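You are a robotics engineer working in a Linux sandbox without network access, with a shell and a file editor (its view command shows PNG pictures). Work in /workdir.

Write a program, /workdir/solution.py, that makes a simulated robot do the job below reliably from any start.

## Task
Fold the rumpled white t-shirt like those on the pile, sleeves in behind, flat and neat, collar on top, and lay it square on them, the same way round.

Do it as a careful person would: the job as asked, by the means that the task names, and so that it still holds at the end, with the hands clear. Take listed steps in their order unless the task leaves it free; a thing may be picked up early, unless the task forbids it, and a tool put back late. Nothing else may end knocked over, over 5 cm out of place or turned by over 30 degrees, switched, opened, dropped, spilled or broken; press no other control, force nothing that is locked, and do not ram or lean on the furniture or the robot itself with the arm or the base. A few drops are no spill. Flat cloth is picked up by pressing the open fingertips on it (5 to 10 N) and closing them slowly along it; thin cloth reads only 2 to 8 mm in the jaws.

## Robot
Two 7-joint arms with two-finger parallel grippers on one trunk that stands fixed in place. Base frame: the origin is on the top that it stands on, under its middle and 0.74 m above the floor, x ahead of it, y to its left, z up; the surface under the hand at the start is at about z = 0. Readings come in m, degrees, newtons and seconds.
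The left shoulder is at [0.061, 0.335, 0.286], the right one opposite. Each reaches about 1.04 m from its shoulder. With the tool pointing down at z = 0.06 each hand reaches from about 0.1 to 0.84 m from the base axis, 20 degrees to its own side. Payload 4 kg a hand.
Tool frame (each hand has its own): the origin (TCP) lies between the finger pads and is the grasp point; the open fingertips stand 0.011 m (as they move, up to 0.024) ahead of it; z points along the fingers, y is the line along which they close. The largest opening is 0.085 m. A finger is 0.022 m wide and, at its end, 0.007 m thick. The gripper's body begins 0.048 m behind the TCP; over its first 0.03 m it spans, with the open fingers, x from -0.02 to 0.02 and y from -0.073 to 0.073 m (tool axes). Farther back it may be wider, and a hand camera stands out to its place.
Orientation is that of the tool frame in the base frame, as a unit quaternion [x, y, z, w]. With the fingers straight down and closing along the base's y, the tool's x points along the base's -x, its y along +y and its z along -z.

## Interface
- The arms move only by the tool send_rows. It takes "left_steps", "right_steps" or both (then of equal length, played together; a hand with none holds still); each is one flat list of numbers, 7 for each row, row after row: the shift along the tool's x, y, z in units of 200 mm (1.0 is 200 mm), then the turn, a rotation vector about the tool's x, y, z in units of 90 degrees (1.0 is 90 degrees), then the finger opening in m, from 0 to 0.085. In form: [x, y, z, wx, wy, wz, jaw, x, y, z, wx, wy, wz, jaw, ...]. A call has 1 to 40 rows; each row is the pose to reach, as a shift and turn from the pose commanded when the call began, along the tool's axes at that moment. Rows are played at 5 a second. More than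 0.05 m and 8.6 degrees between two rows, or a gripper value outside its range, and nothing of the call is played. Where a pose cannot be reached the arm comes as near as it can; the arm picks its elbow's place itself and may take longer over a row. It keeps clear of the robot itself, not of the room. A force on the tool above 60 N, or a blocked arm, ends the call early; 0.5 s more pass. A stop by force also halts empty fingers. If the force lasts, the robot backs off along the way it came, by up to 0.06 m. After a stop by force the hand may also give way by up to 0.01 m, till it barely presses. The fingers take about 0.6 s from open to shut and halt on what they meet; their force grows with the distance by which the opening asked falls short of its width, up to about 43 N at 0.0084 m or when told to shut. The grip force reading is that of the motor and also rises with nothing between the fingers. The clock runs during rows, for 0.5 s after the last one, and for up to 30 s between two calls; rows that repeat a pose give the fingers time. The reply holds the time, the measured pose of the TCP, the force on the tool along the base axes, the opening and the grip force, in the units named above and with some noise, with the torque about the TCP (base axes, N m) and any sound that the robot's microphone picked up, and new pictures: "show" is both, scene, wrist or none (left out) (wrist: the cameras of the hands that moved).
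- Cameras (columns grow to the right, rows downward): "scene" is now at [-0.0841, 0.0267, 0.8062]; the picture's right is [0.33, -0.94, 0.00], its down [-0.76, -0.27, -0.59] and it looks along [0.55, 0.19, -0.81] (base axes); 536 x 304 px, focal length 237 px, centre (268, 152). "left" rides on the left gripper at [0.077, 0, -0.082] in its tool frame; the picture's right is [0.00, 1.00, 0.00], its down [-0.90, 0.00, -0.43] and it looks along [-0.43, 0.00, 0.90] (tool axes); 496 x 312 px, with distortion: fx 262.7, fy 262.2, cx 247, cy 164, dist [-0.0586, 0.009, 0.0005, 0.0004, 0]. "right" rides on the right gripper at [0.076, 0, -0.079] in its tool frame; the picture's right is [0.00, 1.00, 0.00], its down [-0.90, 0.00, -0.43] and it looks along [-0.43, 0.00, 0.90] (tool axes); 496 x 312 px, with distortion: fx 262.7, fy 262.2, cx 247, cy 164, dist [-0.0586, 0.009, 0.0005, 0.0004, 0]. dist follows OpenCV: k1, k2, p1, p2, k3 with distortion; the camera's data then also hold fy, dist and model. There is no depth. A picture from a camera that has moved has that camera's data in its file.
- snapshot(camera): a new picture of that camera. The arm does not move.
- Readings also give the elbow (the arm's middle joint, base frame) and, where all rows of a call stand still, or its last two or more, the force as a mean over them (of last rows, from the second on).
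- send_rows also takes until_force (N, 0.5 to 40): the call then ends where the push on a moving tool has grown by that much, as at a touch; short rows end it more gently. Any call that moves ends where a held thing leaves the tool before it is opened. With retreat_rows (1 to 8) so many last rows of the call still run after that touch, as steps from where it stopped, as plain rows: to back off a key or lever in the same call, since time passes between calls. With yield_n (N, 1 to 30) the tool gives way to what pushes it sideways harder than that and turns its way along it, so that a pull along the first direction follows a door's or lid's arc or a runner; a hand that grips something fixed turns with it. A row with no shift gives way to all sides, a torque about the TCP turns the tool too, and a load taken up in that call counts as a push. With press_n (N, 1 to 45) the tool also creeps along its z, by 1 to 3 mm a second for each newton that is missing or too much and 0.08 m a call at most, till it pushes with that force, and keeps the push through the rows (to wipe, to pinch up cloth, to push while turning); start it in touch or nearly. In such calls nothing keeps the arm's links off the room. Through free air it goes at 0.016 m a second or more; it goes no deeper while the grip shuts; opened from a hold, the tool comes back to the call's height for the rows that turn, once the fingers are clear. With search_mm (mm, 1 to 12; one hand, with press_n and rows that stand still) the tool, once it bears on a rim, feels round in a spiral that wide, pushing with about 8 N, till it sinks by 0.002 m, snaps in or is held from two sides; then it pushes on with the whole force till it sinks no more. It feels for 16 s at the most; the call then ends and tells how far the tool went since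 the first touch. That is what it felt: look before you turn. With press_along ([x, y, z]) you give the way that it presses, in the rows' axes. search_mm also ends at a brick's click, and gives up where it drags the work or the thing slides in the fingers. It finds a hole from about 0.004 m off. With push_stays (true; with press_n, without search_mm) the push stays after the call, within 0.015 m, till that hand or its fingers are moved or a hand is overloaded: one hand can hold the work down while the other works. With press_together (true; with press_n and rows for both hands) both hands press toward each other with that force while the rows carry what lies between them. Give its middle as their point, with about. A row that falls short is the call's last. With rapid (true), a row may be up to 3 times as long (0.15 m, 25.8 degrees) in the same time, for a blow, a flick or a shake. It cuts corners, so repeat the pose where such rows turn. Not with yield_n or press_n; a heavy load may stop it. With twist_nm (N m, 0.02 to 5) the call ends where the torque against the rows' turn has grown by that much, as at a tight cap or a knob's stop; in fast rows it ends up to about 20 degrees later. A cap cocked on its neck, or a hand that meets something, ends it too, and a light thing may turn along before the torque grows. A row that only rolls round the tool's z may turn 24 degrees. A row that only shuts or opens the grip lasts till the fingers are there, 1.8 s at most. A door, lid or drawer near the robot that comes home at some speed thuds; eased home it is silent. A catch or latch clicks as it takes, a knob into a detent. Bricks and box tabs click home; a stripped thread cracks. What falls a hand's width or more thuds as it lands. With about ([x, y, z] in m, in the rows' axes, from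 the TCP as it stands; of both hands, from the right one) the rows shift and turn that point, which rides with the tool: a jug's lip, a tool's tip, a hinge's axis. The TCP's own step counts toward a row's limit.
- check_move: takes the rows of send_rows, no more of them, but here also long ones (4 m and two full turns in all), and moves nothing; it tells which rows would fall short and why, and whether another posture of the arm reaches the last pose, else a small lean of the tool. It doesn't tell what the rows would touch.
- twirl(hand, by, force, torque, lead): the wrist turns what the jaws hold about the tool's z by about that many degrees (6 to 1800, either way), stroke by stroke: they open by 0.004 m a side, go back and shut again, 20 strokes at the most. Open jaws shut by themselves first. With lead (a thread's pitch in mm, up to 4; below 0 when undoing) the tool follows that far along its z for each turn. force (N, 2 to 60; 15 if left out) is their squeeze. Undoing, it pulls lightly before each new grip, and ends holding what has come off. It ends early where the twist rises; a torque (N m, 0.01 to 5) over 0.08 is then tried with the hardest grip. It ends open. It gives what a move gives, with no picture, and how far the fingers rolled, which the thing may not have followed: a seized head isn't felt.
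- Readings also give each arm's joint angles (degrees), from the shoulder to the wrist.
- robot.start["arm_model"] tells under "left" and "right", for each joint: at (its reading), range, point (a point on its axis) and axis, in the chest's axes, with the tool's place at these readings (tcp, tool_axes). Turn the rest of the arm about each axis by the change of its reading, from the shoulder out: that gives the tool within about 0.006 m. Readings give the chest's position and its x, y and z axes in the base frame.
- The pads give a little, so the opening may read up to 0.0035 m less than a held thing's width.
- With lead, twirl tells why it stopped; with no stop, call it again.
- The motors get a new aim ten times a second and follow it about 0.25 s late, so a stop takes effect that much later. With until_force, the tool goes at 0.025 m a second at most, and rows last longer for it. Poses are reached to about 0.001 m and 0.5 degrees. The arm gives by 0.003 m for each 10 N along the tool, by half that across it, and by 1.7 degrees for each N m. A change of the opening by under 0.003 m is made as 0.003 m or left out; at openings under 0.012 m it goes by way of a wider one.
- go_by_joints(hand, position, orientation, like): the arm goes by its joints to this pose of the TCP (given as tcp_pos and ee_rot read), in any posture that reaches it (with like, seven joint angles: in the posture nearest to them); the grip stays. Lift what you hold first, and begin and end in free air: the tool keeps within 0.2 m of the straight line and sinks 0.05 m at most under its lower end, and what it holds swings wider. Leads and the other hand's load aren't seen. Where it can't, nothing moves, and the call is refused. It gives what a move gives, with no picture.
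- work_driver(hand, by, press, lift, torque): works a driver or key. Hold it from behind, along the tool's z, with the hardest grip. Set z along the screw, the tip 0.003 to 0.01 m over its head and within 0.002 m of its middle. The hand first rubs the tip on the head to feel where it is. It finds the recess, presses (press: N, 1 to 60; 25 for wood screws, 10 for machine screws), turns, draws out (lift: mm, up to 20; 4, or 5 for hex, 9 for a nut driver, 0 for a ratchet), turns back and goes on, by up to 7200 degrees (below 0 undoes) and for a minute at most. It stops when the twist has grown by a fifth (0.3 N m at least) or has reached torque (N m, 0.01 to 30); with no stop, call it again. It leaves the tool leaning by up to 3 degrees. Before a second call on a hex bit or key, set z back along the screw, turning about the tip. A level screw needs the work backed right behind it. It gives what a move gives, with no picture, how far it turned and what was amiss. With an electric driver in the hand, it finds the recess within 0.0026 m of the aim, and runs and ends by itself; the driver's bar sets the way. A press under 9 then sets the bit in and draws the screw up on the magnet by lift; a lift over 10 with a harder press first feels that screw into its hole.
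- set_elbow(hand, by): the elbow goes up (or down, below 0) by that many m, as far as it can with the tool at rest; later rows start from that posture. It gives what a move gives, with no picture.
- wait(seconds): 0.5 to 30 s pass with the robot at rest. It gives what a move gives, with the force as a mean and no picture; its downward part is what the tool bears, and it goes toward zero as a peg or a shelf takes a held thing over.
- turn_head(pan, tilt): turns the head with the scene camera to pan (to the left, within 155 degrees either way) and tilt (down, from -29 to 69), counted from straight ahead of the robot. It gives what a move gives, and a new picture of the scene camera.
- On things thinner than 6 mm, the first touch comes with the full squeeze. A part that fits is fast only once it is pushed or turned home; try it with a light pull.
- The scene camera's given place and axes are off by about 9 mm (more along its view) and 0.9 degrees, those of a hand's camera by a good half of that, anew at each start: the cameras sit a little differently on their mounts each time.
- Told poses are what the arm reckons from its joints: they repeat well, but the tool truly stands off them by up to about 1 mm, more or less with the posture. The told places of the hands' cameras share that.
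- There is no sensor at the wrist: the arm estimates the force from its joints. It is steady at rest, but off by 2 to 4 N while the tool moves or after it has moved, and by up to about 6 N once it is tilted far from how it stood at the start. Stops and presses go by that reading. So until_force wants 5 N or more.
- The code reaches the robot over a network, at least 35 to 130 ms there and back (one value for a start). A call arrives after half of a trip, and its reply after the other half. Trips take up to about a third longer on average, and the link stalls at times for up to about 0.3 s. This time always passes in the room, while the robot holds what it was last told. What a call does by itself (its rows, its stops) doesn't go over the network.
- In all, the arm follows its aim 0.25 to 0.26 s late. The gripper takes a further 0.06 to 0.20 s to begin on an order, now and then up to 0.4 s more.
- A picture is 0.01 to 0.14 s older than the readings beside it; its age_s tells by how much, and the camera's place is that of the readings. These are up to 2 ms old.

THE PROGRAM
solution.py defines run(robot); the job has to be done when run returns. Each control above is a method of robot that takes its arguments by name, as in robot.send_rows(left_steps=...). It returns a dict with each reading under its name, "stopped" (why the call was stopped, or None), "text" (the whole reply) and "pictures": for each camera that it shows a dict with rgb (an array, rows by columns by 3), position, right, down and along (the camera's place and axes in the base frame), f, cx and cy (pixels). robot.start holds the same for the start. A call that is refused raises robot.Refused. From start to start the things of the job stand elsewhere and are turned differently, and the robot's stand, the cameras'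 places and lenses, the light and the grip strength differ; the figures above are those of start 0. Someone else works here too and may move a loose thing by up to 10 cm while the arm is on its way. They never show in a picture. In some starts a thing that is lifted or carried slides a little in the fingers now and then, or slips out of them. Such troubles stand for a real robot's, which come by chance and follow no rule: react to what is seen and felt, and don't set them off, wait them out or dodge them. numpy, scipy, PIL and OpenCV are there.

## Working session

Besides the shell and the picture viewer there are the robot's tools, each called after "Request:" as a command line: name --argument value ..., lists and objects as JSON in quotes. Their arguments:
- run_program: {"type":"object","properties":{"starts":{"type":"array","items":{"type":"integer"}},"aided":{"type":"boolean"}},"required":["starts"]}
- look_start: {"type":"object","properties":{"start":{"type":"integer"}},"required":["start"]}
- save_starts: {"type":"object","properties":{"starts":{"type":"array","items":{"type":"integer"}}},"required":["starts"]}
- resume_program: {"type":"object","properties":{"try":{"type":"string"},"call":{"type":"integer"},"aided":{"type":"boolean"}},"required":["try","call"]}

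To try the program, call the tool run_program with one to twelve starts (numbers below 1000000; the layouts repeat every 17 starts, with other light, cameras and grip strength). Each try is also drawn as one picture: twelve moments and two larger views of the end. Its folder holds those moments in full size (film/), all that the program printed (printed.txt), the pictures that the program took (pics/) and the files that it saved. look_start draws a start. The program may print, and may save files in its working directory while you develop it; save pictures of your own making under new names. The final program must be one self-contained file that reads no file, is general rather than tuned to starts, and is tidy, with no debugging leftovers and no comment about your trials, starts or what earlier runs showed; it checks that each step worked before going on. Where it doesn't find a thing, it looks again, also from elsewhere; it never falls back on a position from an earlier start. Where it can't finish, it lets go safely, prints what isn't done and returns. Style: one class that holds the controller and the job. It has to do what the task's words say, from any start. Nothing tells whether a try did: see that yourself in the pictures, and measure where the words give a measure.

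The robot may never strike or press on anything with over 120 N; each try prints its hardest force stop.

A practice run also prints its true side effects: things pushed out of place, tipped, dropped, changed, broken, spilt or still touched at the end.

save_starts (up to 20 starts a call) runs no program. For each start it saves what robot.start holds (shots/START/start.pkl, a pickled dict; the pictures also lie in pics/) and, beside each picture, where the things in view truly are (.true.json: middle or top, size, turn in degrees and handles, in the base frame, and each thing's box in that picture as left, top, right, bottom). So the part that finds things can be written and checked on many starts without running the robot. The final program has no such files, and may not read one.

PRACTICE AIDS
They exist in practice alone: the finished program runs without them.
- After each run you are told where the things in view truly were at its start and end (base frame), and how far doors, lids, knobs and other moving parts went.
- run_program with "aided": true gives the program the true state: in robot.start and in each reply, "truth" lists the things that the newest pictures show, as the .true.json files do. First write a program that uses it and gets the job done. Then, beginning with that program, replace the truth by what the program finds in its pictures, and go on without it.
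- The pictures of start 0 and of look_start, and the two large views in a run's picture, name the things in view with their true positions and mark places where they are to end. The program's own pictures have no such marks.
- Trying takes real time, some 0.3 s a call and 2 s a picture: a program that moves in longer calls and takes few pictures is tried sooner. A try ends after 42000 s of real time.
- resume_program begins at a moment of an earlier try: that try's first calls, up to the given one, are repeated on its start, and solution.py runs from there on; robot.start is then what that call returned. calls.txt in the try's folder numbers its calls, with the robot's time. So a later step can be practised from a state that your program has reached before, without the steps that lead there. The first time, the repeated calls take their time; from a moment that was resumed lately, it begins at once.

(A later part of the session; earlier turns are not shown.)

```bash
cd /workdir && sed -n 1403,1466p job.py
```

```text
                    edges = self.sticking_out(seen, shirt, side, line if folds < 2 else max(line, half) + 0.006)
                    if len(edges):
                        break
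                else:
                    return shirt
                if folds == 5:
                    break
                for some in (edges, edges[-1:]):
                    choice = self.plan_fold(shirt, *self.side_fold(some, side, line), 0.02)
                    if choice.cost <= FEASIBLE and self.doubt < 2:
                        break
                self.handle(choice, gently=True)
                folds += 1
        raise Misshapen("the sides do not stay folded")

    def plan_half_fold(self, shirt, edges, hem):
        """The best way to fold the strip in half, with the tools upright but for a small tilt toward the hem."""
        options = []
        for drag, later in zip(DRAGS, self.dragging_cost(shirt.origin + shirt.way * hem, shirt.way, DRAGS)):
            for leans, extra in ((FINE_LEANS - 0.12j, 0), (FINE_LEANS, 3), (LOW_LEANS - 0.06j, 6)):
                choice = self.plan_fold(shirt, *self.half_fold(edges, hem, drag), 0.045, leans)
                choice.total, choice.drag = choice.total + extra + later, drag
                options.append(choice)
        return min(options, key=lambda option: option.total)

    def fold_in_half(self, shirt):
        """Folds the collar end of the strip over to the hem; returns the way to the packet's open end."""
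        view, strip_area = self.view, self.view.mask.sum()
        for _ in range(5):
            with self.recovering():
                if view is None:
                    view = self.look()
                    if view.mask.sum() < 0.7 * strip_area:
                        return -shirt.way
                    shirt = self.refit(view, shirt, 0)
                seen, view = view, None
                local = (seen.cells[seen.mask] - shirt.origin) / shirt.way
                hem, collar = np.percentile(local.real, [0.5, 99.8])
                hem_span, span = (np.percentile(local.imag[np.abs(local.real - end) < 0.06], [2, 98]) for end in (hem, collar))
                edges = [self.edge_near(seen, shirt.origin + shirt.way * (collar + 1j * across), -shirt.way)
                         for across in span + [0.015, -0.015]]
                if None in edges:
                    break
                choice = self.plan_half_fold(shirt, (np.array(edges) - shirt.origin) / shirt.way, hem + 1j * hem_span.mean())
                self.handle(choice, opening=DEEP_BITE + 0.002)
                self.last_seen = shirt.origin + shirt.way * (LENGTH / 4 + choice.drag)
                return -shirt.way
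        raise Misshapen("the shirt could not be folded in half")

    # ---------------------------------------------------------------- stacking

    def map_pushes(self):
        """Places for the pile, its own first, with the costs of laying the shirt on it there and of pushes between them."""
        if self.pushes is None:
            pile = self.home or self.pile
            spots = np.array(sorted(pile.centre + pile.way * grid(0, 0.52, 0.04).ravel(), key=lambda s: abs(s - pile.centre)))
            room = self.room(spots[:, None] + pile.way * rim_of(pile), False).min(1)
            spots = spots[(room >= min(room[0], 0.035)) & (spots.real >= min(spots[0].real, 0.2))]
            shifts, graphs = spots - spots[:, None], np.full((2, len(spots), len(spots)), np.inf)
            halfway = np.array([np.abs((spot + spots)[:, None] / 2 - spots).argmin(1) for spot in spots])
            for loaded, quarter, hand in product((0, 1), range(4), HANDS):
                inward = pile.way * 1j ** quarter
                behind = spots - inward * ((pile.width if quarter % 2 else pile.length) / 2 + 0.03)
                ways = np.broadcast_arrays(behind[:, None, None], [0.17, 0.019], -1j * inward)
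```

```bash
cd /workdir && sed -n 156,565p job.py
```

```text
class Mishap(Exception):
    """A step did not work; the shirt has to be looked at again."""


class Misshapen(Exception):
    """The shirt has lost its shape and has to be spread out anew."""


class Stuck(Exception):
    """The job cannot go on."""


class ShirtFolder:
    def __init__(self, robot):
        self.robot, self.now = robot, robot.start
        self.jaw, self.trail = {hand: 0.085 for hand in HANDS}, {}
        self.edges, self.pile, self.view, self.last_seen = [], None, None, None
        self.home, self.loaded, self.camera_shifts = None, False, {}
        self.load_shift, self.load_turn, self.misses = 0, 1, 0
        self.random, self.doubt, self.round = np.random.default_rng(0), 0.0, 0
        self.barred = {hand: np.zeros((0, 3)) for hand in HANDS}
        self.senses = {hand: np.sign(self.chain(hand, np.zeros(7))[1].sum(-1)) for hand in HANDS}
        self.pattern_cells = grid(MIDDLE, 0.6)
        inside = np.zeros(self.pattern_cells.shape, "u1")
        corners = (PATTERN - self.pattern_cells[0, 0]) / CELL
        cv2.fillPoly(inside, [np.round(16 * np.c_[corners.imag, corners.real]).astype("i4")], 1, shift=4)
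        self.pattern_field = (CELL * (ndimage.distance_transform_edt(1 - inside)
                                      - ndimage.distance_transform_edt(inside) + inside)).astype("f4")
        self.creases = self.list_creases()
        self.folding_places = self.pushes = None

    # ---------------------------------------------------------------- the arms

    def joints(self, hand):
        return np.radians(self.now[hand + "_joint angles"])

    def pose_of(self, hand, yaw_near=0.0):
        at = np.array(self.now[hand + "_tcp_pos"])
        axes = Rotation.from_quat(self.now[hand + "_ee_rot"]).as_matrix()
        lean = unit(place(axes[:, 2])) * np.arccos(np.clip(-axes[2, 2], -1, 1))
        flat = place(Rotation.from_rotvec([-lean.imag, lean.real, 0]).apply(axes[:, 0]))
        return pose(place(at), at[2], yaw_near + np.angle(flat * np.exp(-1j * yaw_near)), lean, self.jaw[hand])

    def chain(self, hand, q):
        """Points of the joints and the TCP, axes of the joints and the tool's axes at joint angles q."""
        model = self.robot.start["arm_model"][hand]
        known = np.array(model["point"] + [model["tcp"]]) + self.robot.start["chest position"]
        turn, points, axes = np.eye(3), [np.broadcast_to(known[0], (*q.shape[:-1], 3))], []
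        for axis, link, angle in zip(np.array(model["axis"]), np.diff(known, axis=0),
                                     np.moveaxis(q - np.radians(model["at"]), -1, 0)[..., None, None]):
            cross = np.cross(np.eye(3), axis)
            turn = turn @ (np.eye(3) + np.sin(angle) * cross + (1 - np.cos(angle)) * (cross @ cross))
            axes.append(turn @ axis)
            points.append(points[-1] + turn @ link)
        return np.stack(points, -2), np.stack(axes, -2), turn @ np.transpose(model["tool_axes"])

    def posture(self, hand, p):
        """The joint angles for poses, with the elbow straight up."""
        x, z = tool_axes(p)
        wrist = p[..., :3] - HAND * z
        out, height = place(wrist) - BASE[hand], wrist[..., 2] - SHOULDER_Z
        span = np.clip(np.hypot(np.abs(out), height), 0.12, UPPER_ARM + FOREARM - 1e-4)
        shoulder = np.arctan2(np.abs(out), height) - np.arccos(
            (UPPER_ARM ** 2 + span ** 2 - FOREARM ** 2) / (2 * UPPER_ARM * span))
        elbow = np.arccos((span ** 2 - UPPER_ARM ** 2 - FOREARM ** 2) / (2 * UPPER_ARM * FOREARM))

        def on_forearm(v):
            level = place(v) / unit(out)
            upright = (v[..., 2] + 1j * level.real) * np.exp(-1j * (shoulder + elbow))
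            return upright.imag + 1j * level.imag, upright.real

        (x_across, x_along), (z_across, z_along) = on_forearm(x), on_forearm(z)
        roll = np.angle(z_across ** 2) / 2
        bend = np.arctan2(dot(z_across, np.exp(1j * roll)), z_along)
        x_across, rough = x_across * np.exp(-1j * roll), np.angle(out) - p[..., 3]
        spin = x_along * np.sin(bend) - x_across.real * np.cos(bend) - 1j * x_across.imag
        spin = rough + np.angle(spin * np.exp(-1j * rough))
        return np.stack([np.angle(out), shoulder, 0 * roll, elbow, roll, bend, spin], -1) * self.senses[hand]

    def follow(self, hand, q, poses):
        """The joint angles that an arm goes through along poses: it moves its joints as little as it can."""
        x, z = tool_axes(poses)
        goals, passed = np.stack([x, np.cross(z, x), z], -1), []
        for i in range(poses.shape[-2]):
            points, axes, tool = self.chain(hand, q)
            effect = np.concatenate([np.cross(axes, points[..., 7:, :] - points[..., :7, :]), axes], -1)
            miss = np.concatenate([poses[..., i, :3] - points[..., 7, :],
                                   np.cross(tool, goals[..., i, :, :], axis=-2).sum(-1) / 2], -1)
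            step = effect @ np.linalg.solve(effect.swapaxes(-1, -2) @ effect + 1e-4 * np.eye(6), miss[..., None])
            q = q + np.clip(step[..., 0], -0.6, 0.6)
            passed.append(q)
        return np.stack(passed, -2)

    def strain(self, hand, q, p=None):
        """The cost of postures of one arm that are to reach poses p, and the balls that stand for the arm."""
        points, _, tool = self.chain(hand, q)
        shares = np.array([np.interp(BALLS[:, 0], range(4), one) for one in np.eye(4)]).T
        body = (shares @ points[..., 1::2, :] + BALLS[:, 1:2] * tool[..., None, :, 0]).astype("f4")
        gap = (self.distances(body[..., 5:, :], STAND[:, :3]) - RADII[5:, None] - STAND[:, 3]).min((-1, -2))
        cost = over(0.03, gap, 0.012) + over(0.05, points[..., 7, 0], 0.05) + over(q, EASY_RANGE[1], RANGE_SCALE).sum(-1)
        cost += over(EASY_RANGE[0], q, RANGE_SCALE * [1, 1, 1, 2.2, 1, 1, 1]).sum(-1) + over(0.4, q[..., 3], 0.07)
        camera, floor = body[..., -3, :], 0.0
        if self.pile:
            floor = np.maximum(self.pile.top - np.maximum(box_distance(place(camera), self.pile) - 0.02, 0), 0)
        from_trunk = np.hypot(np.abs(place(points[..., 7, :])), np.maximum(points[..., 7, 2] - 0.12, 0))
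        cost += over(floor + 0.036, camera[..., 2], 0.007) + over(0.115, from_trunk, 0.012)
        cost += over(0.16, np.abs(place(points[..., 5, :]) - MAST), 0.012)
        cost += 7 * (np.linalg.norm(camera[..., None, :] - self.barred[hand], axis=-1) < 0.04).sum(-1)
        if p is not None:
            cost += over(np.linalg.norm(points[..., 7, :] - p[..., :3], axis=-1), 0.025, 0.005)
        return cost + over(0.065, self.wall_gap(body), 0.0115), body

    def bar(self, hand, q):
        """Makes later plans avoid a posture that the robot could not take; it is known by its camera's place."""
        self.barred[hand] = np.r_[self.barred[hand], self.strain(hand, q)[1][None, -3]]

    def wall_gap(self, body):
        """How far the balls of an arm are from the walls, and from shelves that may hang there above the head."""
        gaps = [np.ones(body.shape[:-1])]
        for normal, distance, is_wall in self.edges:
            if is_wall:
                away = distance - dot(place(body), normal)
                gaps += [away, np.hypot(np.maximum(away - 0.2, 0), np.maximum(0.77 - body[..., 2], 0)) + 0.025]
        return (np.min(gaps, axis=0) - RADII).min(-1)

    @staticmethod
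    def distances(a, b):
        squares = (a * a).sum(-1)[..., None] + (b * b).sum(-1)[..., None, :] - 2 * a @ b.swapaxes(-1, -2)
        return np.sqrt(np.maximum(squares, 0))

    def clash(self, one, other):
        """The cost of each posture of one arm together with each posture of the other."""
        flat = [body.reshape(*body.shape[:-3], -1, 3) for body in (one, other)]
        gaps = self.distances(*flat) - np.tile(RADII, other.shape[-3])
        gaps = gaps.reshape(*gaps.shape[:-2], one.shape[-3], len(RADII), -1) - RADII[:, None]
        gaps = gaps.min(-2)
        return over(0.04, gaps.reshape(*gaps.shape[:-1], -1, len(RADII)).min(-1), 0.013)

    # ------------------------------------------------------------------ moving

    def rows_through(self, ways, step, turn=7.5):
        """Cuts the ways through key poses into rows, as many for each hand."""
        keys = np.array([[self.pose_of(hand, way[0][3]), *way] for hand, way in ways.items()])
        rows = []
        for a, b in zip(keys.swapaxes(0, 1)[:-1], keys.swapaxes(0, 1)[1:]):
            change = b - a
            angle = np.degrees(np.linalg.norm(change[:, 3:6], axis=1) + 0.3 * np.abs(change[:, 3]) * np.minimum(
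                np.linalg.norm(change[:, 4:6], axis=1), 0.5))
            count = int(np.ceil(max(1, np.linalg.norm(change[:, :3], axis=1).max() / step, angle.max() / turn)))
            rows += [a + change * (i + 1) / count for i in range(count)]
        return dict(zip(ways, np.array(rows).swapaxes(0, 1)))

    def steps_for(self, rows):
        steps = {}
        for hand, poses in rows.items():
            start = self.pose_of(hand)
            back = rotation(start).inv()
            turns = np.r_[[np.zeros(3)], (back * rotation(poses)).as_rotvec()]
            for before, turn in zip(turns, turns[1:]):
                if np.linalg.norm(turn - before) > np.pi:
                    turn *= 1 - 2 * np.pi / np.linalg.norm(turn)
            steps[hand + "_steps"] = np.c_[back.apply(poses[:, :3] - start[:3]) / 0.2, turns[1:] / (np.pi / 2),
                                           poses[:, 6]].round(5).ravel().tolist()
        return steps

    def in_reach(self, ways):
        """Asks the robot whether the hands can go through their key poses."""
        steps = self.steps_for(self.rows_through(ways, 0.08, 20))
        try:
            return "fall short" not in self.robot.check_move(**steps)["text"]
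        except self.robot.Refused:
            return True

    def rows_at_once(self, hand, poses):
        """How many rows an arm may play in one call: few near a wall, where the drift of its elbow has to be watched."""
        q = self.joints(hand)
        body = self.strain(hand, np.r_[[q], self.follow(hand, q, poses)])[1]
        gaps, moved = self.wall_gap(body), np.cumsum(np.linalg.norm(np.diff(body, axis=0), axis=-1).max(1))
        near = gaps[1:] - np.clip(0.08 * (moved - 0.1), 0, 0.04) < min(0.02, gaps[0] - 0.002)
        turned = (rotation(self.pose_of(hand)).inv() * rotation(poses)).magnitude() > 2.9
        return min(40, int(np.argmax(np.append(near | turned, True))))

    def move(self, ways, show=None, step=0.044):
        """Takes the hands through their key poses together."""
        rows = self.rows_through(ways, step)
        while True:
            count = min(self.rows_at_once(hand, poses) for hand, poses in rows.items())
            if not count:
                raise Mishap("an arm would come too near a wall")
            last = all(count == len(poses) for poses in rows.values())
            part = {hand: poses[:count] for hand, poses in rows.items()}
            try:
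                self.now = self.robot.send_rows(**self.steps_for(part), **({"show": show} if show and last else {}))
            except self.robot.Refused as refusal:
                raise Mishap(f"a move was refused: {refusal}")
            astray = {hand: np.linalg.norm(self.pose_of(hand)[:3] - poses[-1, :3]) for hand, poses in part.items()}
            if self.now["stopped"] or max(astray.values()) > 0.012:
                for hand in part:
                    width = self.now[hand + "_grip_width"]
                    self.jaw[hand] = width if width > 0.02 else 0.0
                    if not self.now["stopped"] and astray[hand] > 0.012:
                        self.bar(hand, self.joints(hand))
                raise Mishap(f"a move ended early: {self.now['stopped'] or 'out of reach'}")
            self.jaw.update({hand: poses[-1, 6] for hand, poses in part.items()})
            if last:
                return
            rows = {hand: poses[count:] for hand, poses in rows.items()}

    def rests(self, hand, step):
        """Postures with the hand up in the air, all round an arm's base."""
        out = np.exp(1j * np.radians(np.arange(-105, 106, step)))[:, None]
        poses = pose(BASE[hand] + out * np.array([0.29, 0.36, 0.5]), np.array([0.18, 0.3, 0.3]), np.angle(out))
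        return self.posture(hand, poses[np.abs(place(poses)) > 0.085])

    def route(self, goals):
        """The moves, of one arm at a time and straight in its joints, that lead clear to the goal postures."""
        stops, costs, bodies, share = {}, {}, {}, np.linspace(0, 1, 11)[:, None]
        for hand in HANDS:
            q = stops[hand] = np.array([self.joints(hand), goals.get(hand, self.joints(hand)), *self.rests(hand, 30)])
            change = q[None, :, None] - q[:, None, None]
            cost, bodies[hand] = self.strain(hand, q[:, None, None] + share * change)
            tcp = bodies[hand][..., -1, :]
            ends = tcp[:, :, [0, -1]]
            cost += over(np.linalg.norm(tcp - np.c_[1 - share, share] @ ends, axis=-1), 0.15, 0.02)
            cost += over(np.maximum(ends[..., 2].min(-1, keepdims=True) - 0.035, HOVER - 0.02), tcp[..., 2], 0.006)
            if self.loaded:
                cost += over(self.pile.top + 0.11, tcp[..., 2], 0.01) * (box_distance(place(tcp), self.pile) < 0.08)
            cost += 0.05 + np.abs(change).max(-1) / 8 + self.doubt * self.random.random(cost.shape) ** 4
            gaps = self.wall_gap(bodies[hand])
            cost[gaps.min(-1) < np.minimum(0.025, gaps[..., 0] - 0.002)] = np.inf
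            costs[hand] = cost
        n = len(q)
        graph, each = np.zeros((n, n, n, n)), np.arange(n)
        for hand, edges in zip(HANDS, (graph, graph.transpose(1, 0, 3, 2))):
            clash = self.clash(bodies[hand], bodies[OTHER[hand]][each, each, 0])
            weights = (costs[hand][..., None] + clash).sum(2)
            weights[clash.max(2) > np.maximum(clash[:, :, [0, -1]].max(2) + 1, 7)] = 0
            weights[np.abs(stops[hand] - stops[hand][:, None]).max(-1) < 0.03] = 1e-3
            edges[:, each, :, each] = weights.transpose(2, 0, 1)
        after = dijkstra(graph.reshape(n * n, -1).T, indices=n + 1, return_predecessors=True)[1]
        node, moves = 0, []
        while node != n + 1:
            if after[node] < 0:
                raise Mishap("the arms have no clear way there")
            moves += [(hand, stops[hand][b]) for hand, a, b in zip(HANDS, divmod(node, n), divmod(after[node], n))
                      if np.abs(stops[hand][b] - stops[hand][a]).max() >= 0.03]
            node = after[node]
        return moves

    def travel(self, goals):
        """Takes empty hands through the air to postures."""
        low = {hand: [changed(self.pose_of(hand), z=HOVER)] for hand in HANDS if self.pose_of(hand)[2] < HOVER - 0.02}
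        if low:
            self.move(low)
        for hand, q in self.route(goals):
            points, _, tool = self.chain(hand, q)
            try:
                self.now = self.robot.go_by_joints(hand=hand, position=points[7].tolist(), like=np.degrees(q).tolist(),
                                                   orientation=Rotation.from_matrix(tool).as_quat().tolist())
            except self.robot.Refused as refusal:
                self.bar(hand, q)
                raise Mishap(f"the {hand} hand cannot get there: {refusal}")
            if self.now["stopped"]:
                raise Mishap(f"the {hand} hand was held up: {self.now['stopped']}")

    def parking(self, hand, other_postures, target):
        """A posture that keeps an arm out of the other's way and off a place, and its cost."""
        q = np.array([self.joints(hand), *self.rests(hand, 10)])
        cost, body = self.strain(hand, q)
        cost += self.clash(body, self.strain(OTHER[hand], other_postures)[1]).max(1) * 3
        cost += over(0.34, np.abs(place(body[:, 7:]) - target).min(1), 0.1) + over(0.2, body[:, -1, 2], 0.05)
        cost += np.abs(q - q[0])[:, :4].max(1) + over(0, body[:, -1, 0], 0.1)
        cost += 50 * (self.wall_gap(self.strain(hand, np.linspace(q[0], q, 7))[1]).min(0) < -0.03)
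        cost += self.doubt * self.random.random(len(cost))
        return q[cost.argmin()], cost.min()

    # ---------------------------------------------------------------- planning

    def room(self, at, with_pile=True):
        """How far a place on the table is from its edges and from what stands on it."""
        gaps = [distance - dot(at, normal) for normal, distance, _ in self.edges]
        gaps += [np.abs(at - base) - 0.05 for base in BASE.values()]
        gaps += [np.abs(at) - 0.045, np.abs(at - np.clip(np.real(at), -0.16, 0)) - 0.03]
        if self.pile and with_pile:
            gaps.append(box_distance(at, self.pile))
        return np.min(gaps, axis=0)

    def easiest_poses(self, at, z, across, hands, leans, tip=0.0):
        """Which way round and how leaning the tools stand best at the key poses; also the cost of that."""
        costs, bodies, poses, n = [], [], [], leans.shape[-1]
        for i, hand in enumerate(hands):
            here, height = at[:, i, :, None, None], z[:, i, :, None, None]
            out = unit(here - BASE[hand])
            yaw = np.unwrap(np.angle(across[:, i]))[..., None, None] + np.array([[np.pi / 2], [-np.pi / 2]])
            twist = yaw - np.angle(out)
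            yaw = yaw - 2 * np.pi * np.round((twist.max(1) + twist.min(1))[:, None] / (4 * np.pi))
            lean = np.where(height < 0.19, 1j * across[:, i, :, None, None] * leans, out * HIGH_LEANS)
            options = pose(here - tip * unit(lean) * np.sin(np.abs(lean)), height, yaw, lean).reshape(*at.shape[::2], 2 * n, 7)
            cost, body = self.strain(hand, self.posture(hand, options), options)
            costs.append(cost + self.awkwardness(options) + 0.02 * np.repeat(yaw - np.angle(out), n, 2)[..., 0] ** 2)
            bodies.append(body)
            poses.append(options.reshape(*at.shape[::2], 2, n, 7))
        count, keys = costs[0].shape[:2]
        if len(hands) == 1:
            total = costs[0].reshape(count, keys, 2, n)
        else:
            total = costs[0][..., None] + costs[1][..., None, :] + self.clash(*bodies)
            total = total.reshape(count, keys, 2, n, 2, n).swapaxes(3, 4).reshape(count, keys, 4, n * n)
        least = total.min(-1)
        summed = 0.7 * least.max(1) + 0.3 * least.mean(1)
        each, key, flips = np.arange(count)[:, None], np.arange(keys), summed.argmin(1)[:, None]
        leans = total[each, key, flips].argmin(-1)
        choices = [(flips, leans)] if len(hands) == 1 else [(flips // 2, leans // n), (flips % 2, leans % n)]
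        return summed.min(1), np.stack([p[each, key, flip, lean] for p, (flip, lean) in zip(poses, choices)], 1)

    @staticmethod
    def awkwardness(p):
        """The cost of a lean, which matters most close to the table."""
        return (np.abs(place(p[..., 4:])) / np.interp(p[..., 2], [0.05, 0.06, 0.1, 0.12], [0.33, 0.55, 0.55, 1.2])) ** 2

    def rehearse(self, poses, hands, parts):
        """The cost of going through key poses from the best of three elbow places, and the postures to start from."""
        costs, bodies, starts = [], [], []
        for hand, keys in zip(hands, poses.swapaxes(0, 1)):
            way = np.concatenate([keys[:, [0, 0]], between(keys, parts)], 1)[:, None]
            swivels = np.array([[0], [0.6], [-0.6]]) * [-0.6, 0, 1, 0, -0.3, 0, 0] * self.senses[hand]
            q = self.follow(hand, self.posture(hand, keys[:, :1]) + swivels, way)[:, :, 2:]
            cost, body = self.strain(hand, q, way[:, :, 2:])
            cost += over(0.0, q[..., 1] * self.senses[hand][1], 0.25)
            if len(hands) == 1:
                cost += over(0.28, np.abs(place(way[:, :, 2:]) - BASE[OTHER[hand]]), 0.07)
            costs.append((cost + self.awkwardness(keys).max(1)[:, None, None] + [[0], [0.2], [0.2]]).swapaxes(1, 2))
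            bodies.append(body.swapaxes(1, 2))
            starts.append(q[:, :, 0])
        total = costs[0]
        if len(hands) == 2:
            total = (costs[0][..., None] + costs[1][..., None, :] + self.clash(*bodies)).reshape(*total.shape[:2], 9)
        summed = 0.7 * total.max(1) + 0.3 * total.mean(1)
        choices = np.unravel_index(summed.argmin(1), (3,) * len(hands))
        return summed.min(1), np.stack([q[np.arange(len(q)), i] for q, i in zip(starts, choices)], 1)

    def plan(self, at, z, across, sweep=SWEEP, leans=LOW_LEANS, hover=HOVER, tip=FINGER):
        """Cost, hands, tool poses and first postures for ways of one or two pinches.

        at, z and across (the line along which the fingers close) are indexed by candidate, pinch and key pose.
        The poses begin with one above where the open fingers land; they end with the sweep and one above that.
        """
        at, z, across = (np.pad(part, ((0, 0), (0, 0), (1, 2)), "edge") for part in np.broadcast_arrays(at, z, across))
        at[..., 0] -= 0.7 * OPENING * across[..., 0] * (tip > 0)
        at[..., -2:] += (sweep * unit(at[..., -3] - at[..., -4]))[..., None]
        z[..., [0, -2, -1]] = np.maximum(z[..., [0, -2, -1]] + [0, 0.01, 0], [hover, 0, hover])
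        count, pinches = at.shape[:2]
        plan = SimpleNamespace(cost=np.full(count, 1e3), hands=np.zeros((count, pinches), object), inward=across[..., 0],
                               poses=np.zeros((*at.shape, 7)), postures=np.zeros((count, pinches, 7)))
        for hands, first in product((HANDS[:pinches], HANDS[::-1][:pinches]), range(0, count, 64)):
            reach = np.abs(at[first:first + 64] - np.array([[BASE[hand]] for hand in hands])).max((1, 2))
            some = first + np.flatnonzero(reach < 0.95)
            if len(some):
                cost, poses = self.easiest_poses(at[some], z[some], across[some], hands, leans, tip)
                hopeful = cost < np.minimum(plan.cost[some], 3 * FEASIBLE)
                some, poses = some[hopeful], poses[hopeful]
            if len(some):
                cost, postures = self.rehearse(poses, hands, 4)
                better = cost < plan.cost[some]
                for name, found in (("cost", cost), ("poses", poses), ("postures", postures)):
                    vars(plan)[name][some[better]] = found[better]
                plan.hands[some[better]] = hands
        return plan

    def choose(self, plan, extra=0.0):
        """The best of a plan's candidates, after a finer rehearsal of the likeliest; after mishaps the choice varies."""
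        extra = extra + self.random.normal(0, self.doubt, len(plan.cost))
        likely = np.argsort(plan.cost + extra + 1e2 * (plan.cost > FEASIBLE))[:8]
        for i in likely[plan.cost[likely] < 1e3]:
            (plan.cost[i],), (plan.postures[i],) = self.rehearse(plan.poses[[i]], plan.hands[i], 12)
        total = plan.cost + extra + 1e2 * (plan.cost > FEASIBLE)
        best = likely[total[likely].argmin()]
        return SimpleNamespace(index=best, total=total[best], **{name: part[best] for name, part in vars(plan).items()})

    def crowding(self, origin, way, points, margin=0.03):
        """The cost of cloth with these points lying at each of the given places."""
        room = self.room(origin[:, None] + way[:, None] * points)
        return over(margin, room, 0.02).max(1) + 0.1 * over(margin, room, 0.02).sum(1)

    def placements(self, points, handled, count, margin=0.03):
        """Roomy places and turns for cloth whose handled points are to be in reach."""
        spots = grid(0.3, 0.6, 0.015).ravel()
        spots = spots[(self.room(spots) > 0.06) & (spots.real > 0)]
        found = []
        for way in np.exp(1j * np.radians(np.arange(0, 360, 7.5))):
            origin = spots - way * points.mean()
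            reach = np.abs((origin[:, None] + way * handled)[..., None] - np.array(list(BASE.values())))
            awkward = over(reach, 0.58, 0.06) + over(0.3, reach, 0.07)
            found.append((origin, np.full(len(origin), way), awkward.min(-1).max(-1) + 0.3 * awkward.mean((-1, -2))))
        origin, way, awkward = (np.array(part) for part in zip(*found))
        crowding = np.array([self.crowding(*row, points, margin) for row in zip(origin, way)])
        picks = []
        for turn, cost in enumerate(crowding + awkward):
            for _ in range(count):
                best = cost.argmin()
                if cost[best] < (crowding + awkward).min() + 20:
                    picks.append((turn, best))
                cost = cost + 2.0 * np.exp(-(np.abs(origin[turn] - origin[turn, best]) / 0.04) ** 2)
                cost[best] = np.inf
        picks = tuple(np.array(picks).T)
        return origin[picks], way[picks], crowding[picks]

    # ------------------------------------------------------------------ seeing
```

```bash
cd /workdir && cat dev.py && cat tools/rp.py && cat tools/e.py
```

```text
import sys,os,time,pickle,inspect,traceback
from job import *
import job
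def draw(j,view,fit=None,dist=None,pts=(),half=0.33,txt='',centre=None):
    im=(view.rgb*(0.35+0.65*view.seen[...,None])).astype('u1')
    if fit is not None:
        loc=(view.cells-fit.origin)/fit.way
        d=dist(loc,*fit.rest); im[np.abs(d)<0.0013]=(255,0,0)
    for h in pts: im[np.abs(view.cells-h)<0.005]=(0,0,255)
    c=((view.centre if centre is None else centre)-view.cells[0,0])/CELL; n=int(half/CELL)
    im=cv2.getRectSubPix(im,(2*n,2*n),(float(round(c.imag)),float(round(c.real))))[::-1,::-1].copy()
    cv2.putText(im,txt,(2,12),0,0.4,(255,255,0),1); return im
def c2(z): return f'({z.real:.3f},{z.imag:.3f})'
def deg(w): return int(round(np.degrees(np.angle(w))))
def callers(n=4):
    f=sys._getframe(1); out=[]
    while f and len(out)<n:
        if f.f_code.co_filename.endswith('job.py') and not f.f_code.co_name.startswith('<'): out.append(f.f_code.co_name)
        f=f.f_back
    return out
class Logged:
    def __init__(s,r,dev): s.r,s.dev,s.start,s.Refused,s.n=r,dev,r.start,r.Refused,0
    def __getattr__(s,name):
        def f(**k):
            t=time.time(); s.n+=1
            try: n=getattr(s.r,name)(**k)
            except s.Refused as e: print('  REFUSED',name,e,np.round(k.get('position',[]),2),np.round(k.get('like',[]))); raise
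            if name=='check_move':
                if 'every row' not in n['text']: print('  CHECK',n['text'][:300])
                return n
            rows=max([len(v)//7 for a,v in k.items() if a.endswith('_steps')]+[0])
            l=f"[{s.n}] t={n['time_s']:.1f} real={time.time()-t:.0f} {name if name!='send_rows' else rows} {'<'.join(callers())}"+(f" STOP={n['stopped']}" if n['stopped'] else '')
            for h in HANDS:
                if h+'_steps' in k or k.get('hand')==h:
                    l+=f"\n     {h[0]} {np.round(n[h+'_tcp_pos'],3).tolist()} F{n[h+'_contact_force']} w{n[h+'_grip_width']} g{n[h+'_grip_force']} q{np.round(n[h+'_joint angles']).astype(int).tolist()}"
                    if 'like' in k and np.abs(np.array(k['like'])-n[h+'_joint angles']).max()>5: l+=f" UNLIKE {np.round(k['like']).astype(int).tolist()}"
            for x in n['text'].split('\n'):
                if 'reach' in x or 'sound' in x.lower() or 'left the' in x: l+='\n   !! '+x
            print(l); s.last=n
            if s.dev.budget and n['time_s']>s.dev.budget or time.time()-s.dev.t0>s.dev.real_budget: raise TimeoutError
            return n
        return f
class Dev(ShirtFolder):
    fault=0; patting=offing=False; dry=False; strict=False; mock=False; fake=None; budget=None; real_budget=1e9; shape='D'; face=1; pic=0; save=True
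    def __init__(s,robot):
        s.t0=time.time(); super().__init__(Logged(robot,s)); s.costs=[]
    def keep(s,tag,im):
        s.pic+=1
        if s.save: cv2.imwrite(f'v{s.pic:02d}_{tag}.png',im[...,::-1])
    def truth(s):
        for t in s.now.get('truth') or []:
            if 'white' in t['name']: print('   TRUE',{k:v for k,v in t.items() if k not in('name','box')})
    def find_table(s):
        super().find_table(); print('edges',[(deg(n),round(float(d),3),bool(w)) for n,d,w in s.edges])
    def refine_edges(s,*a):
        old=list(s.edges); super().refine_edges(*a)
        if any(abs(x[1]-y[1])>0.011 for x,y in zip(old,s.edges)): print('edges',[(deg(n),round(float(d),3),bool(w)) for n,d,w in s.edges])
    def box_in_view(s,*a):
        b=super().box_in_view(*a); who=callers(2)
        print('box' if s.loaded else 'pilebox',who,b and f'{c2(b.centre)} {deg(b.way)} {b.length:.3f}x{b.width:.3f} z {a[2]:.3f} fill {b.fill:.2f}',[(t['centre'],t['yaw']) for t in s.now.get('truth') or [] if 'yaw' in t])
        if b and s.loaded and s.save and not s.dry:
            s.truth(); s.dump(); s.shoot('on'); s.keep('load',draw(s,s.view,SimpleNamespace(origin=0,way=1,rest=[]),lambda at:box_distance(at,s.pile),half=0.2))
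        return b
    def measure_pile(s,c):
        r=super().measure_pile(c); b=s.pile
        if r: print(f'pile {c2(b.centre)} {deg(b.way)} {b.length:.3f}x{b.width:.3f} top {b.top:.3f}')
        return r
    def feel_pile(s):
        t=s.pile.top; super().feel_pile(); print(f'FELT {t:.3f} -> {s.pile.top:.4f}')
    def calibrate(s,h,t):
        super().calibrate(h,t); print('CALIB',h,np.round(s.camera_shifts.get(h,[9]),4))
    def dump(s):
        v=s.view; pickle.dump((v.cells[0,0],v.rgb.astype('u1'),np.packbits(v.mask),np.packbits(v.seen),np.packbits(v.ink),np.packbits(v.free)),open(f'look{s.robot.n:03d}.pkl','wb'))
    def slide_pile(s,goal,*a):
        print('SLIDE',c2(s.pile.centre),'->',c2(goal),'loaded',s.loaded); r=super().slide_pile(goal,*a); print('SLID',r,c2(s.pile.centre),deg(s.pile.way)); return r
    def approach(s,ch,o):
        if o>0.08: print('PUSH',ch.hands,f'cost {ch.cost:.1f}',[(c2(place(p)),int(np.degrees(dot(place(p[4:]),1j*ch.inward[0])))) for p in ch.poses[0][[1,3]]])
        super().approach(ch,o)
    def insist_on(s,f,l):
        print('FAULTS',callers(1)[0],' '.join(f'{k}{v:.2f}' for k,v in f.items()))
        if s.dry:
            if s.fault and 'overhang' in f: s.fault-=1; raise Misshapen('mock')
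            return
        if 'overhang' in f and s.save:
            pile=s.pile; local=(s.view.cells[s.view.mask]-pile.centre)/pile.way
            print('OVERHANG',np.round(np.array([np.percentile(p,[0.3,99.7]) for p in (local.real,local.imag)])*[-1,1]+CELL-np.array([[pile.length],[pile.width]])/2,3).tolist())
            with s.recovering():
                h=list(s.now['pictures'])[0]; keep=s.view; out=unit(pile.centre-BASE[h])
                off=min((0.17j*out,-0.17j*out),key=lambda o:abs(pile.centre+o-0.35))
                s.watch(pile.centre+off,0.33,[h]); s.shoot('obl'); s.view=keep
        super().insist_on(f,l)
    def packet(s,*a):
        b=super().packet(*a); s.last_packet=b; return b
    def plan_carrying(s,p,centre,way,level):
        s.carry_args=(centre,np.broadcast_to(way,len(centre)),level); return super().plan_carrying(p,centre,way,level)
    def carry(s,p,ch):
        print('CARRY',f'bite {s.packet_grips(p)[1]:.3f}'); super().carry(p,ch)
    def run(s):
        super().run(); print('FINISHED'); s.truth()
        while s.loaded and not s.dry:
            s.inspect()
            if not s.offing or time.time()-s.t0>s.real_budget-3000: break
            print('not good enough: again'); s.fold_and_stack(); print('FINISHED'); s.truth()
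    def look(s,*a):
        v=super().look(*a); print('LOOK',c2(v.centre),f'area {v.mask.sum()*CELL**2:.3f} cut {len(v.cut)}'); s.truth(); s.view=v
        if s.save and not s.dry: s.dump()
        return v
    def flaws(s,v,sh):
        r=super().flaws(v,sh); t=f'flat m{sh.match:.2f} e{sh.miss*1e3:.1f} '+' '.join(f'{k[:3]}{x:.1f}' for k,x in r.items()); print(t,c2(sh.origin),deg(sh.way))
        if 'shape' not in r: s.keep('flat',draw(s,v,sh,s.pattern_distance,txt=t))
        return r
    def recognise(s,v):
        s.fit=f=super().recognise(v); print(f'crease m{f.match:.2f} e{f.miss*1e3:.1f}',np.round(f.rest,2)); return f
    def plan_laying(s,v,pairs,wanted):
        f=s.fit; t=' '.join(p.name+('-up' if dot(p.front,p.inward)>0 else '-down') for p in pairs); print('pairs',t)
        if pairs: s.keep('pair',draw(s,v,f,lambda at,a,d:s.creased_distance(at,np.exp(1j*a),d),[h for p in pairs for h in p.held],txt=f'm{f.match:.2f} '+t))
        s.pairs=pairs; r=super().plan_laying(v,pairs,wanted)
        if r: print('laid by',r.name,'drag',r.drag,'cost',r.cost.round(1),'best folding place cost',s.folding_places[2].min().round(2))
        return r
    def refit(s,v,sh,side):
        f=super().refit(v,sh,side); t=f'sides {f.reach[1]:.3f} {f.reach[-1]:.3f} m{f.match:.2f} {deg(f.way/sh.way)} {c2((f.origin-sh.origin)/sh.way)}'; print(t,c2(f.origin))
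        s.keep('side',draw(s,v,f,lambda at,a:np.max([s.pattern_distance(at),at.imag-f.reach[1],-at.imag-f.reach[-1]],axis=0),txt=t)); return f
    def box_round(s,v,m,*a):
        b=super().box_round(v,m,*a); who=callers(1)[0]
        if who in('packet',):
            t=f'{b.length:.3f}x{b.width:.3f} fill {b.fill:.2f}'; print('packet',t,c2(b.centre),deg(b.way))
            s.keep(who,draw(s,v,SimpleNamespace(origin=0,way=1,rest=[]),lambda at:box_distance(at,b),txt=t,centre=b.centre))
        return b
    def inspect(s):
        s.pile_has_moved(); c=s.pile.centre; h=min(HANDS,key=lambda h:abs(place(s.pose_of(h))-c)); out=unit(c-BASE[h])
        for i,(off,z) in enumerate(((0,0.3),(0.2j,0.3),(-0.2j,0.3))):
            with s.recovering():
                if s.room(c+off*out,False)>-0.15: s.watch(c+off*out,z,[h]); s.shoot(f'side{i}')
        with s.recovering():
            e=pose(c-out*0.3,0.17,np.angle(out),out*np.radians(72),0.085); q=s.follow(h,s.posture(h,e),np.array([e,e]))[-1]
            if s.strain(h,q,e)[0]<6: s.travel({h:q,OTHER[h]:s.parking(OTHER[h],q[None],c)[0]}); s.move({h:[s.pose_of(h)]},'wrist'); s.shoot('low')
            s.watch(c,0.42,[h])
    def shoot(s,tag):
        for h in s.now['pictures']: p=s.picture(h); s.keep('end_'+tag,np.asarray(p['rgb'])); pickle.dump((p,vars(s.pile)),open(f'v{s.pic:02d}_end_{tag}.pkl','wb'))
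    def top_view(s,cam,cells,*a,**k):
        v=super().top_view(cam,cells,*a,**k)
        if s.dry and s.fake and cam!='scene' and not {'find_pile','measure_pile','box_in_view','check_walls','calibrate'}&set(callers()):
            v.cloth,v.ink=s.fake(cells); v.rgb[v.cloth]=220
        return v
    def holds(s,h):
        return (s.jaw[h]==0) if s.dry else super().holds(h)
    def still_there(s,*a):
        r=super().still_there(*a)
        if not r: print('   not there!')
        return r or s.dry
    def audit(s,Q):
        n=max(len(q) for q in Q.values()); Q={h:Q[h] if h in Q else np.tile(s.joints(h),(n,1)) for h in HANDS}
        (a,A),(b,B)=(s.strain(h,Q[h]) for h in HANDS); c=s.clash(A[:,None],B[:,None])[:,0,0]
        if max(a.max(),b.max(),c.max())>1.5:
            print(f'   audit {callers(3)}: left {a.max():.1f}@{a.argmax()} right {b.max():.1f}@{b.argmax()} clash {c.max():.1f}@{c.argmax()} of {len(a)}')
        s.costs.append(max(a.max(),b.max(),c.max()))
    def route(s,goals):
        moves=super().route(goals); keep=s.now; s.now=dict(keep)
        for h,q in moves:
            s.audit({h:np.linspace(s.joints(h),q,25)}); s.now[h+'_joint angles']=np.degrees(q)
        s.now=keep; return moves
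    def move(s,ways,show=None,step=0.044):
        rows=s.rows_through(ways,0.044); s.audit({h:s.follow(h,s.joints(h),r) for h,r in rows.items()})
        if s.dry and not s.mock and 'push_pile' not in callers():
            ways={h:[changed(p,z=max(p[2],0.1)) for p in w] for h,w in ways.items()}
        super().move(ways,show,step)
    def handle(s,ch,*a,**k):
        who=callers(1)[0].replace('spread_out','lay_face_down'); s.chosen=ch
        print('HANDLE',who,f'cost {ch.cost:.1f} total {ch.total:.1f}',{str(h):[c2(place(w[1])),int(np.degrees(abs(place(w[1][4:])))),c2(place(w[-3])),int(np.degrees(w[-1][3]-w[0][3])),int(np.degrees(abs(place(w[-3][4:]))))] for h,w in zip(ch.hands,ch.poses)})
        if who=='fold_in_half': print('DRAG',ch.drag)
        if who in('draw_out','open_up'): s.keep(who,draw(s,s.view,pts=place(ch.poses[:,1]),txt=f'{who} c{ch.cost:.1f}'))
        super().handle(ch,*a,**k); s.faked=(who,ch)
        if not s.dry: return
        ends=place(ch.poses[:,-3]); go=unit(np.mean(ends-place(ch.poses[:,-4])))
        ink=lambda l:(np.abs(l-0.27)<0.05)
        if who=='draw_out':
            g=ends[0]+0.03*go; s.fake=lambda at:((lambda l:(l.real>0)&(l.real<0.48)&(np.abs(l.imag)<np.minimum(np.minimum(l.real,0.48-l.real)*0.9+0.015,0.07)))((at-(g-0.48*go))/go),at.real>9)
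        elif who=='open_up':
            A,B=(0.29+0.22j,0.02-0.135j) if s.shape=='D' else (0.30+0.21j,0.30-0.21j)
            n=1j*unit(A-B); n=n if (n.real<0)==(s.shape=='D') else -n; off=dot(A-MIDDLE,n)+0.01
            w=go/n; o=ends.mean()-w*(A+B)/2
            s.fake=lambda at:(s.creased_distance((at-o)/w,n,off)<0,ink((at-o)/w-(0.03 if s.shape=='D' else -0.04))&(s.face>0))
        elif who=='lay_face_down':
            sh=any(p.name=='shoulders' and abs(p.held.mean()-place(ch.poses[:,1]).mean())<0.02 for p in s.pairs)
            w=go if sh else -go; o=ends.mean()-w*(0.389-BITE if sh else BITE); s.lim={1:1,-1:1}; s.span=[-1,1]; s.o,s.w=o,w
            s.fake=lambda at:((lambda l:(s.pattern_distance(l)<0)&(l.imag<s.lim[1])&(-l.imag<s.lim[-1])&(l.real>s.span[0])&(l.real<s.span[1]))((at-o)/w),at.real>9)
        elif who in('fold_sides','fold_in_half'):
            d=go/s.w
            if abs(d.imag)>0.7: s.lim[-int(np.sign(d.imag))]=0.093
            else: s.span=[-1,0.215]; s.o=s.o+ch.drag*s.w; o=s.o; s.fake=lambda at:((lambda l:(l.real>0)&(l.real<0.215)&(np.abs(l.imag)<0.092))((at-o)/s.w),at.real>9)
        elif who=='carry':
            c,w,level=s.carry_args; b=SimpleNamespace(centre=c[ch.index],way=w[ch.index],length=0.22,width=0.185)
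            s.fake=lambda at:(box_distance(at,b)<0,at.real>9)
def main(robot,cls=Dev,**kw):
    sys.stdout=open('log.txt','w',buffering=1); print(kw)
    d=cls(robot); d.__dict__.update(kw)
    try: d.run(); print('END')
    except TimeoutError: print('BUDGET')
    except Exception: print(traceback.format_exc())
    return d
import sys,pickle,re,glob; sys.path[:0]=['/workdir','/workdir/tools']
from job import *; import dev; from dev import c2,deg,draw
from looks import loadlook
class Refused(Exception): pass
def folder(run,k):
    log=open(f'runs/{run}_start{k}/log.txt').read()
    j=ShirtFolder(SimpleNamespace(start=pickle.load(open(f'shots/{k%17}/start.pkl','rb')),Refused=Refused))
    j.edges=[(np.exp(1j*np.radians(a)),d,w) for a,d,w in eval(re.findall(r'^edges (.*)',log,re.M)[-1])]
    x,y,a,l,w,t=map(float,re.findall(r'^pile \((\S+),(\S+)\) (\S+) (\S+)x(\S+) top (\S+)',log,re.M)[-1])
    j.pile=SimpleNamespace(centre=complex(x,y),way=np.exp(1j*np.radians(a)),length=l,width=w,top=t); return j
def view_of(j,run,k,n):
    o,rgb,m,s,i,fr=loadlook(f'runs/{run}_start{k}/look{n:03d}.pkl'); st=np.arange(len(m))*CELL
    v=SimpleNamespace(cells=o+st[:,None]+1j*st,rgb=rgb.astype('f4'),seen=s,visible=s,ink=i,free=fr,cloth=m); return j.outlined(v,m)
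def all_looks(run):
    for d in sorted(glob.glob(f'runs/{run}_*')):
        k=int(d.split('start')[1]); log=open(d+'/log.txt').read().split('\nLOOK ')[1:]
        for f,l in zip(sorted(glob.glob(d+'/look*.pkl')),log):
            tr=re.search(r"TRUE (.*)",l); yield k,int(f[-7:-4]),eval(tr[1]) if tr else None,l
class Ed:
    def __init__(s,f): s.f=f; s.s=open(f).read()
    def rep(s,a,b,n=1):
        assert s.s.count(a)>=1,a
        assert n is None or s.s.count(a)==n,(s.s.count(a),a)
        s.s=s.s.replace(a,b)
    def between(s,a,b,new):
        i=s.s.index(a); j=s.s.index(b,i); s.s=s.s[:i]+new+s.s[j:]
    def save(s): open(s.f,'w').write(s.s)
```

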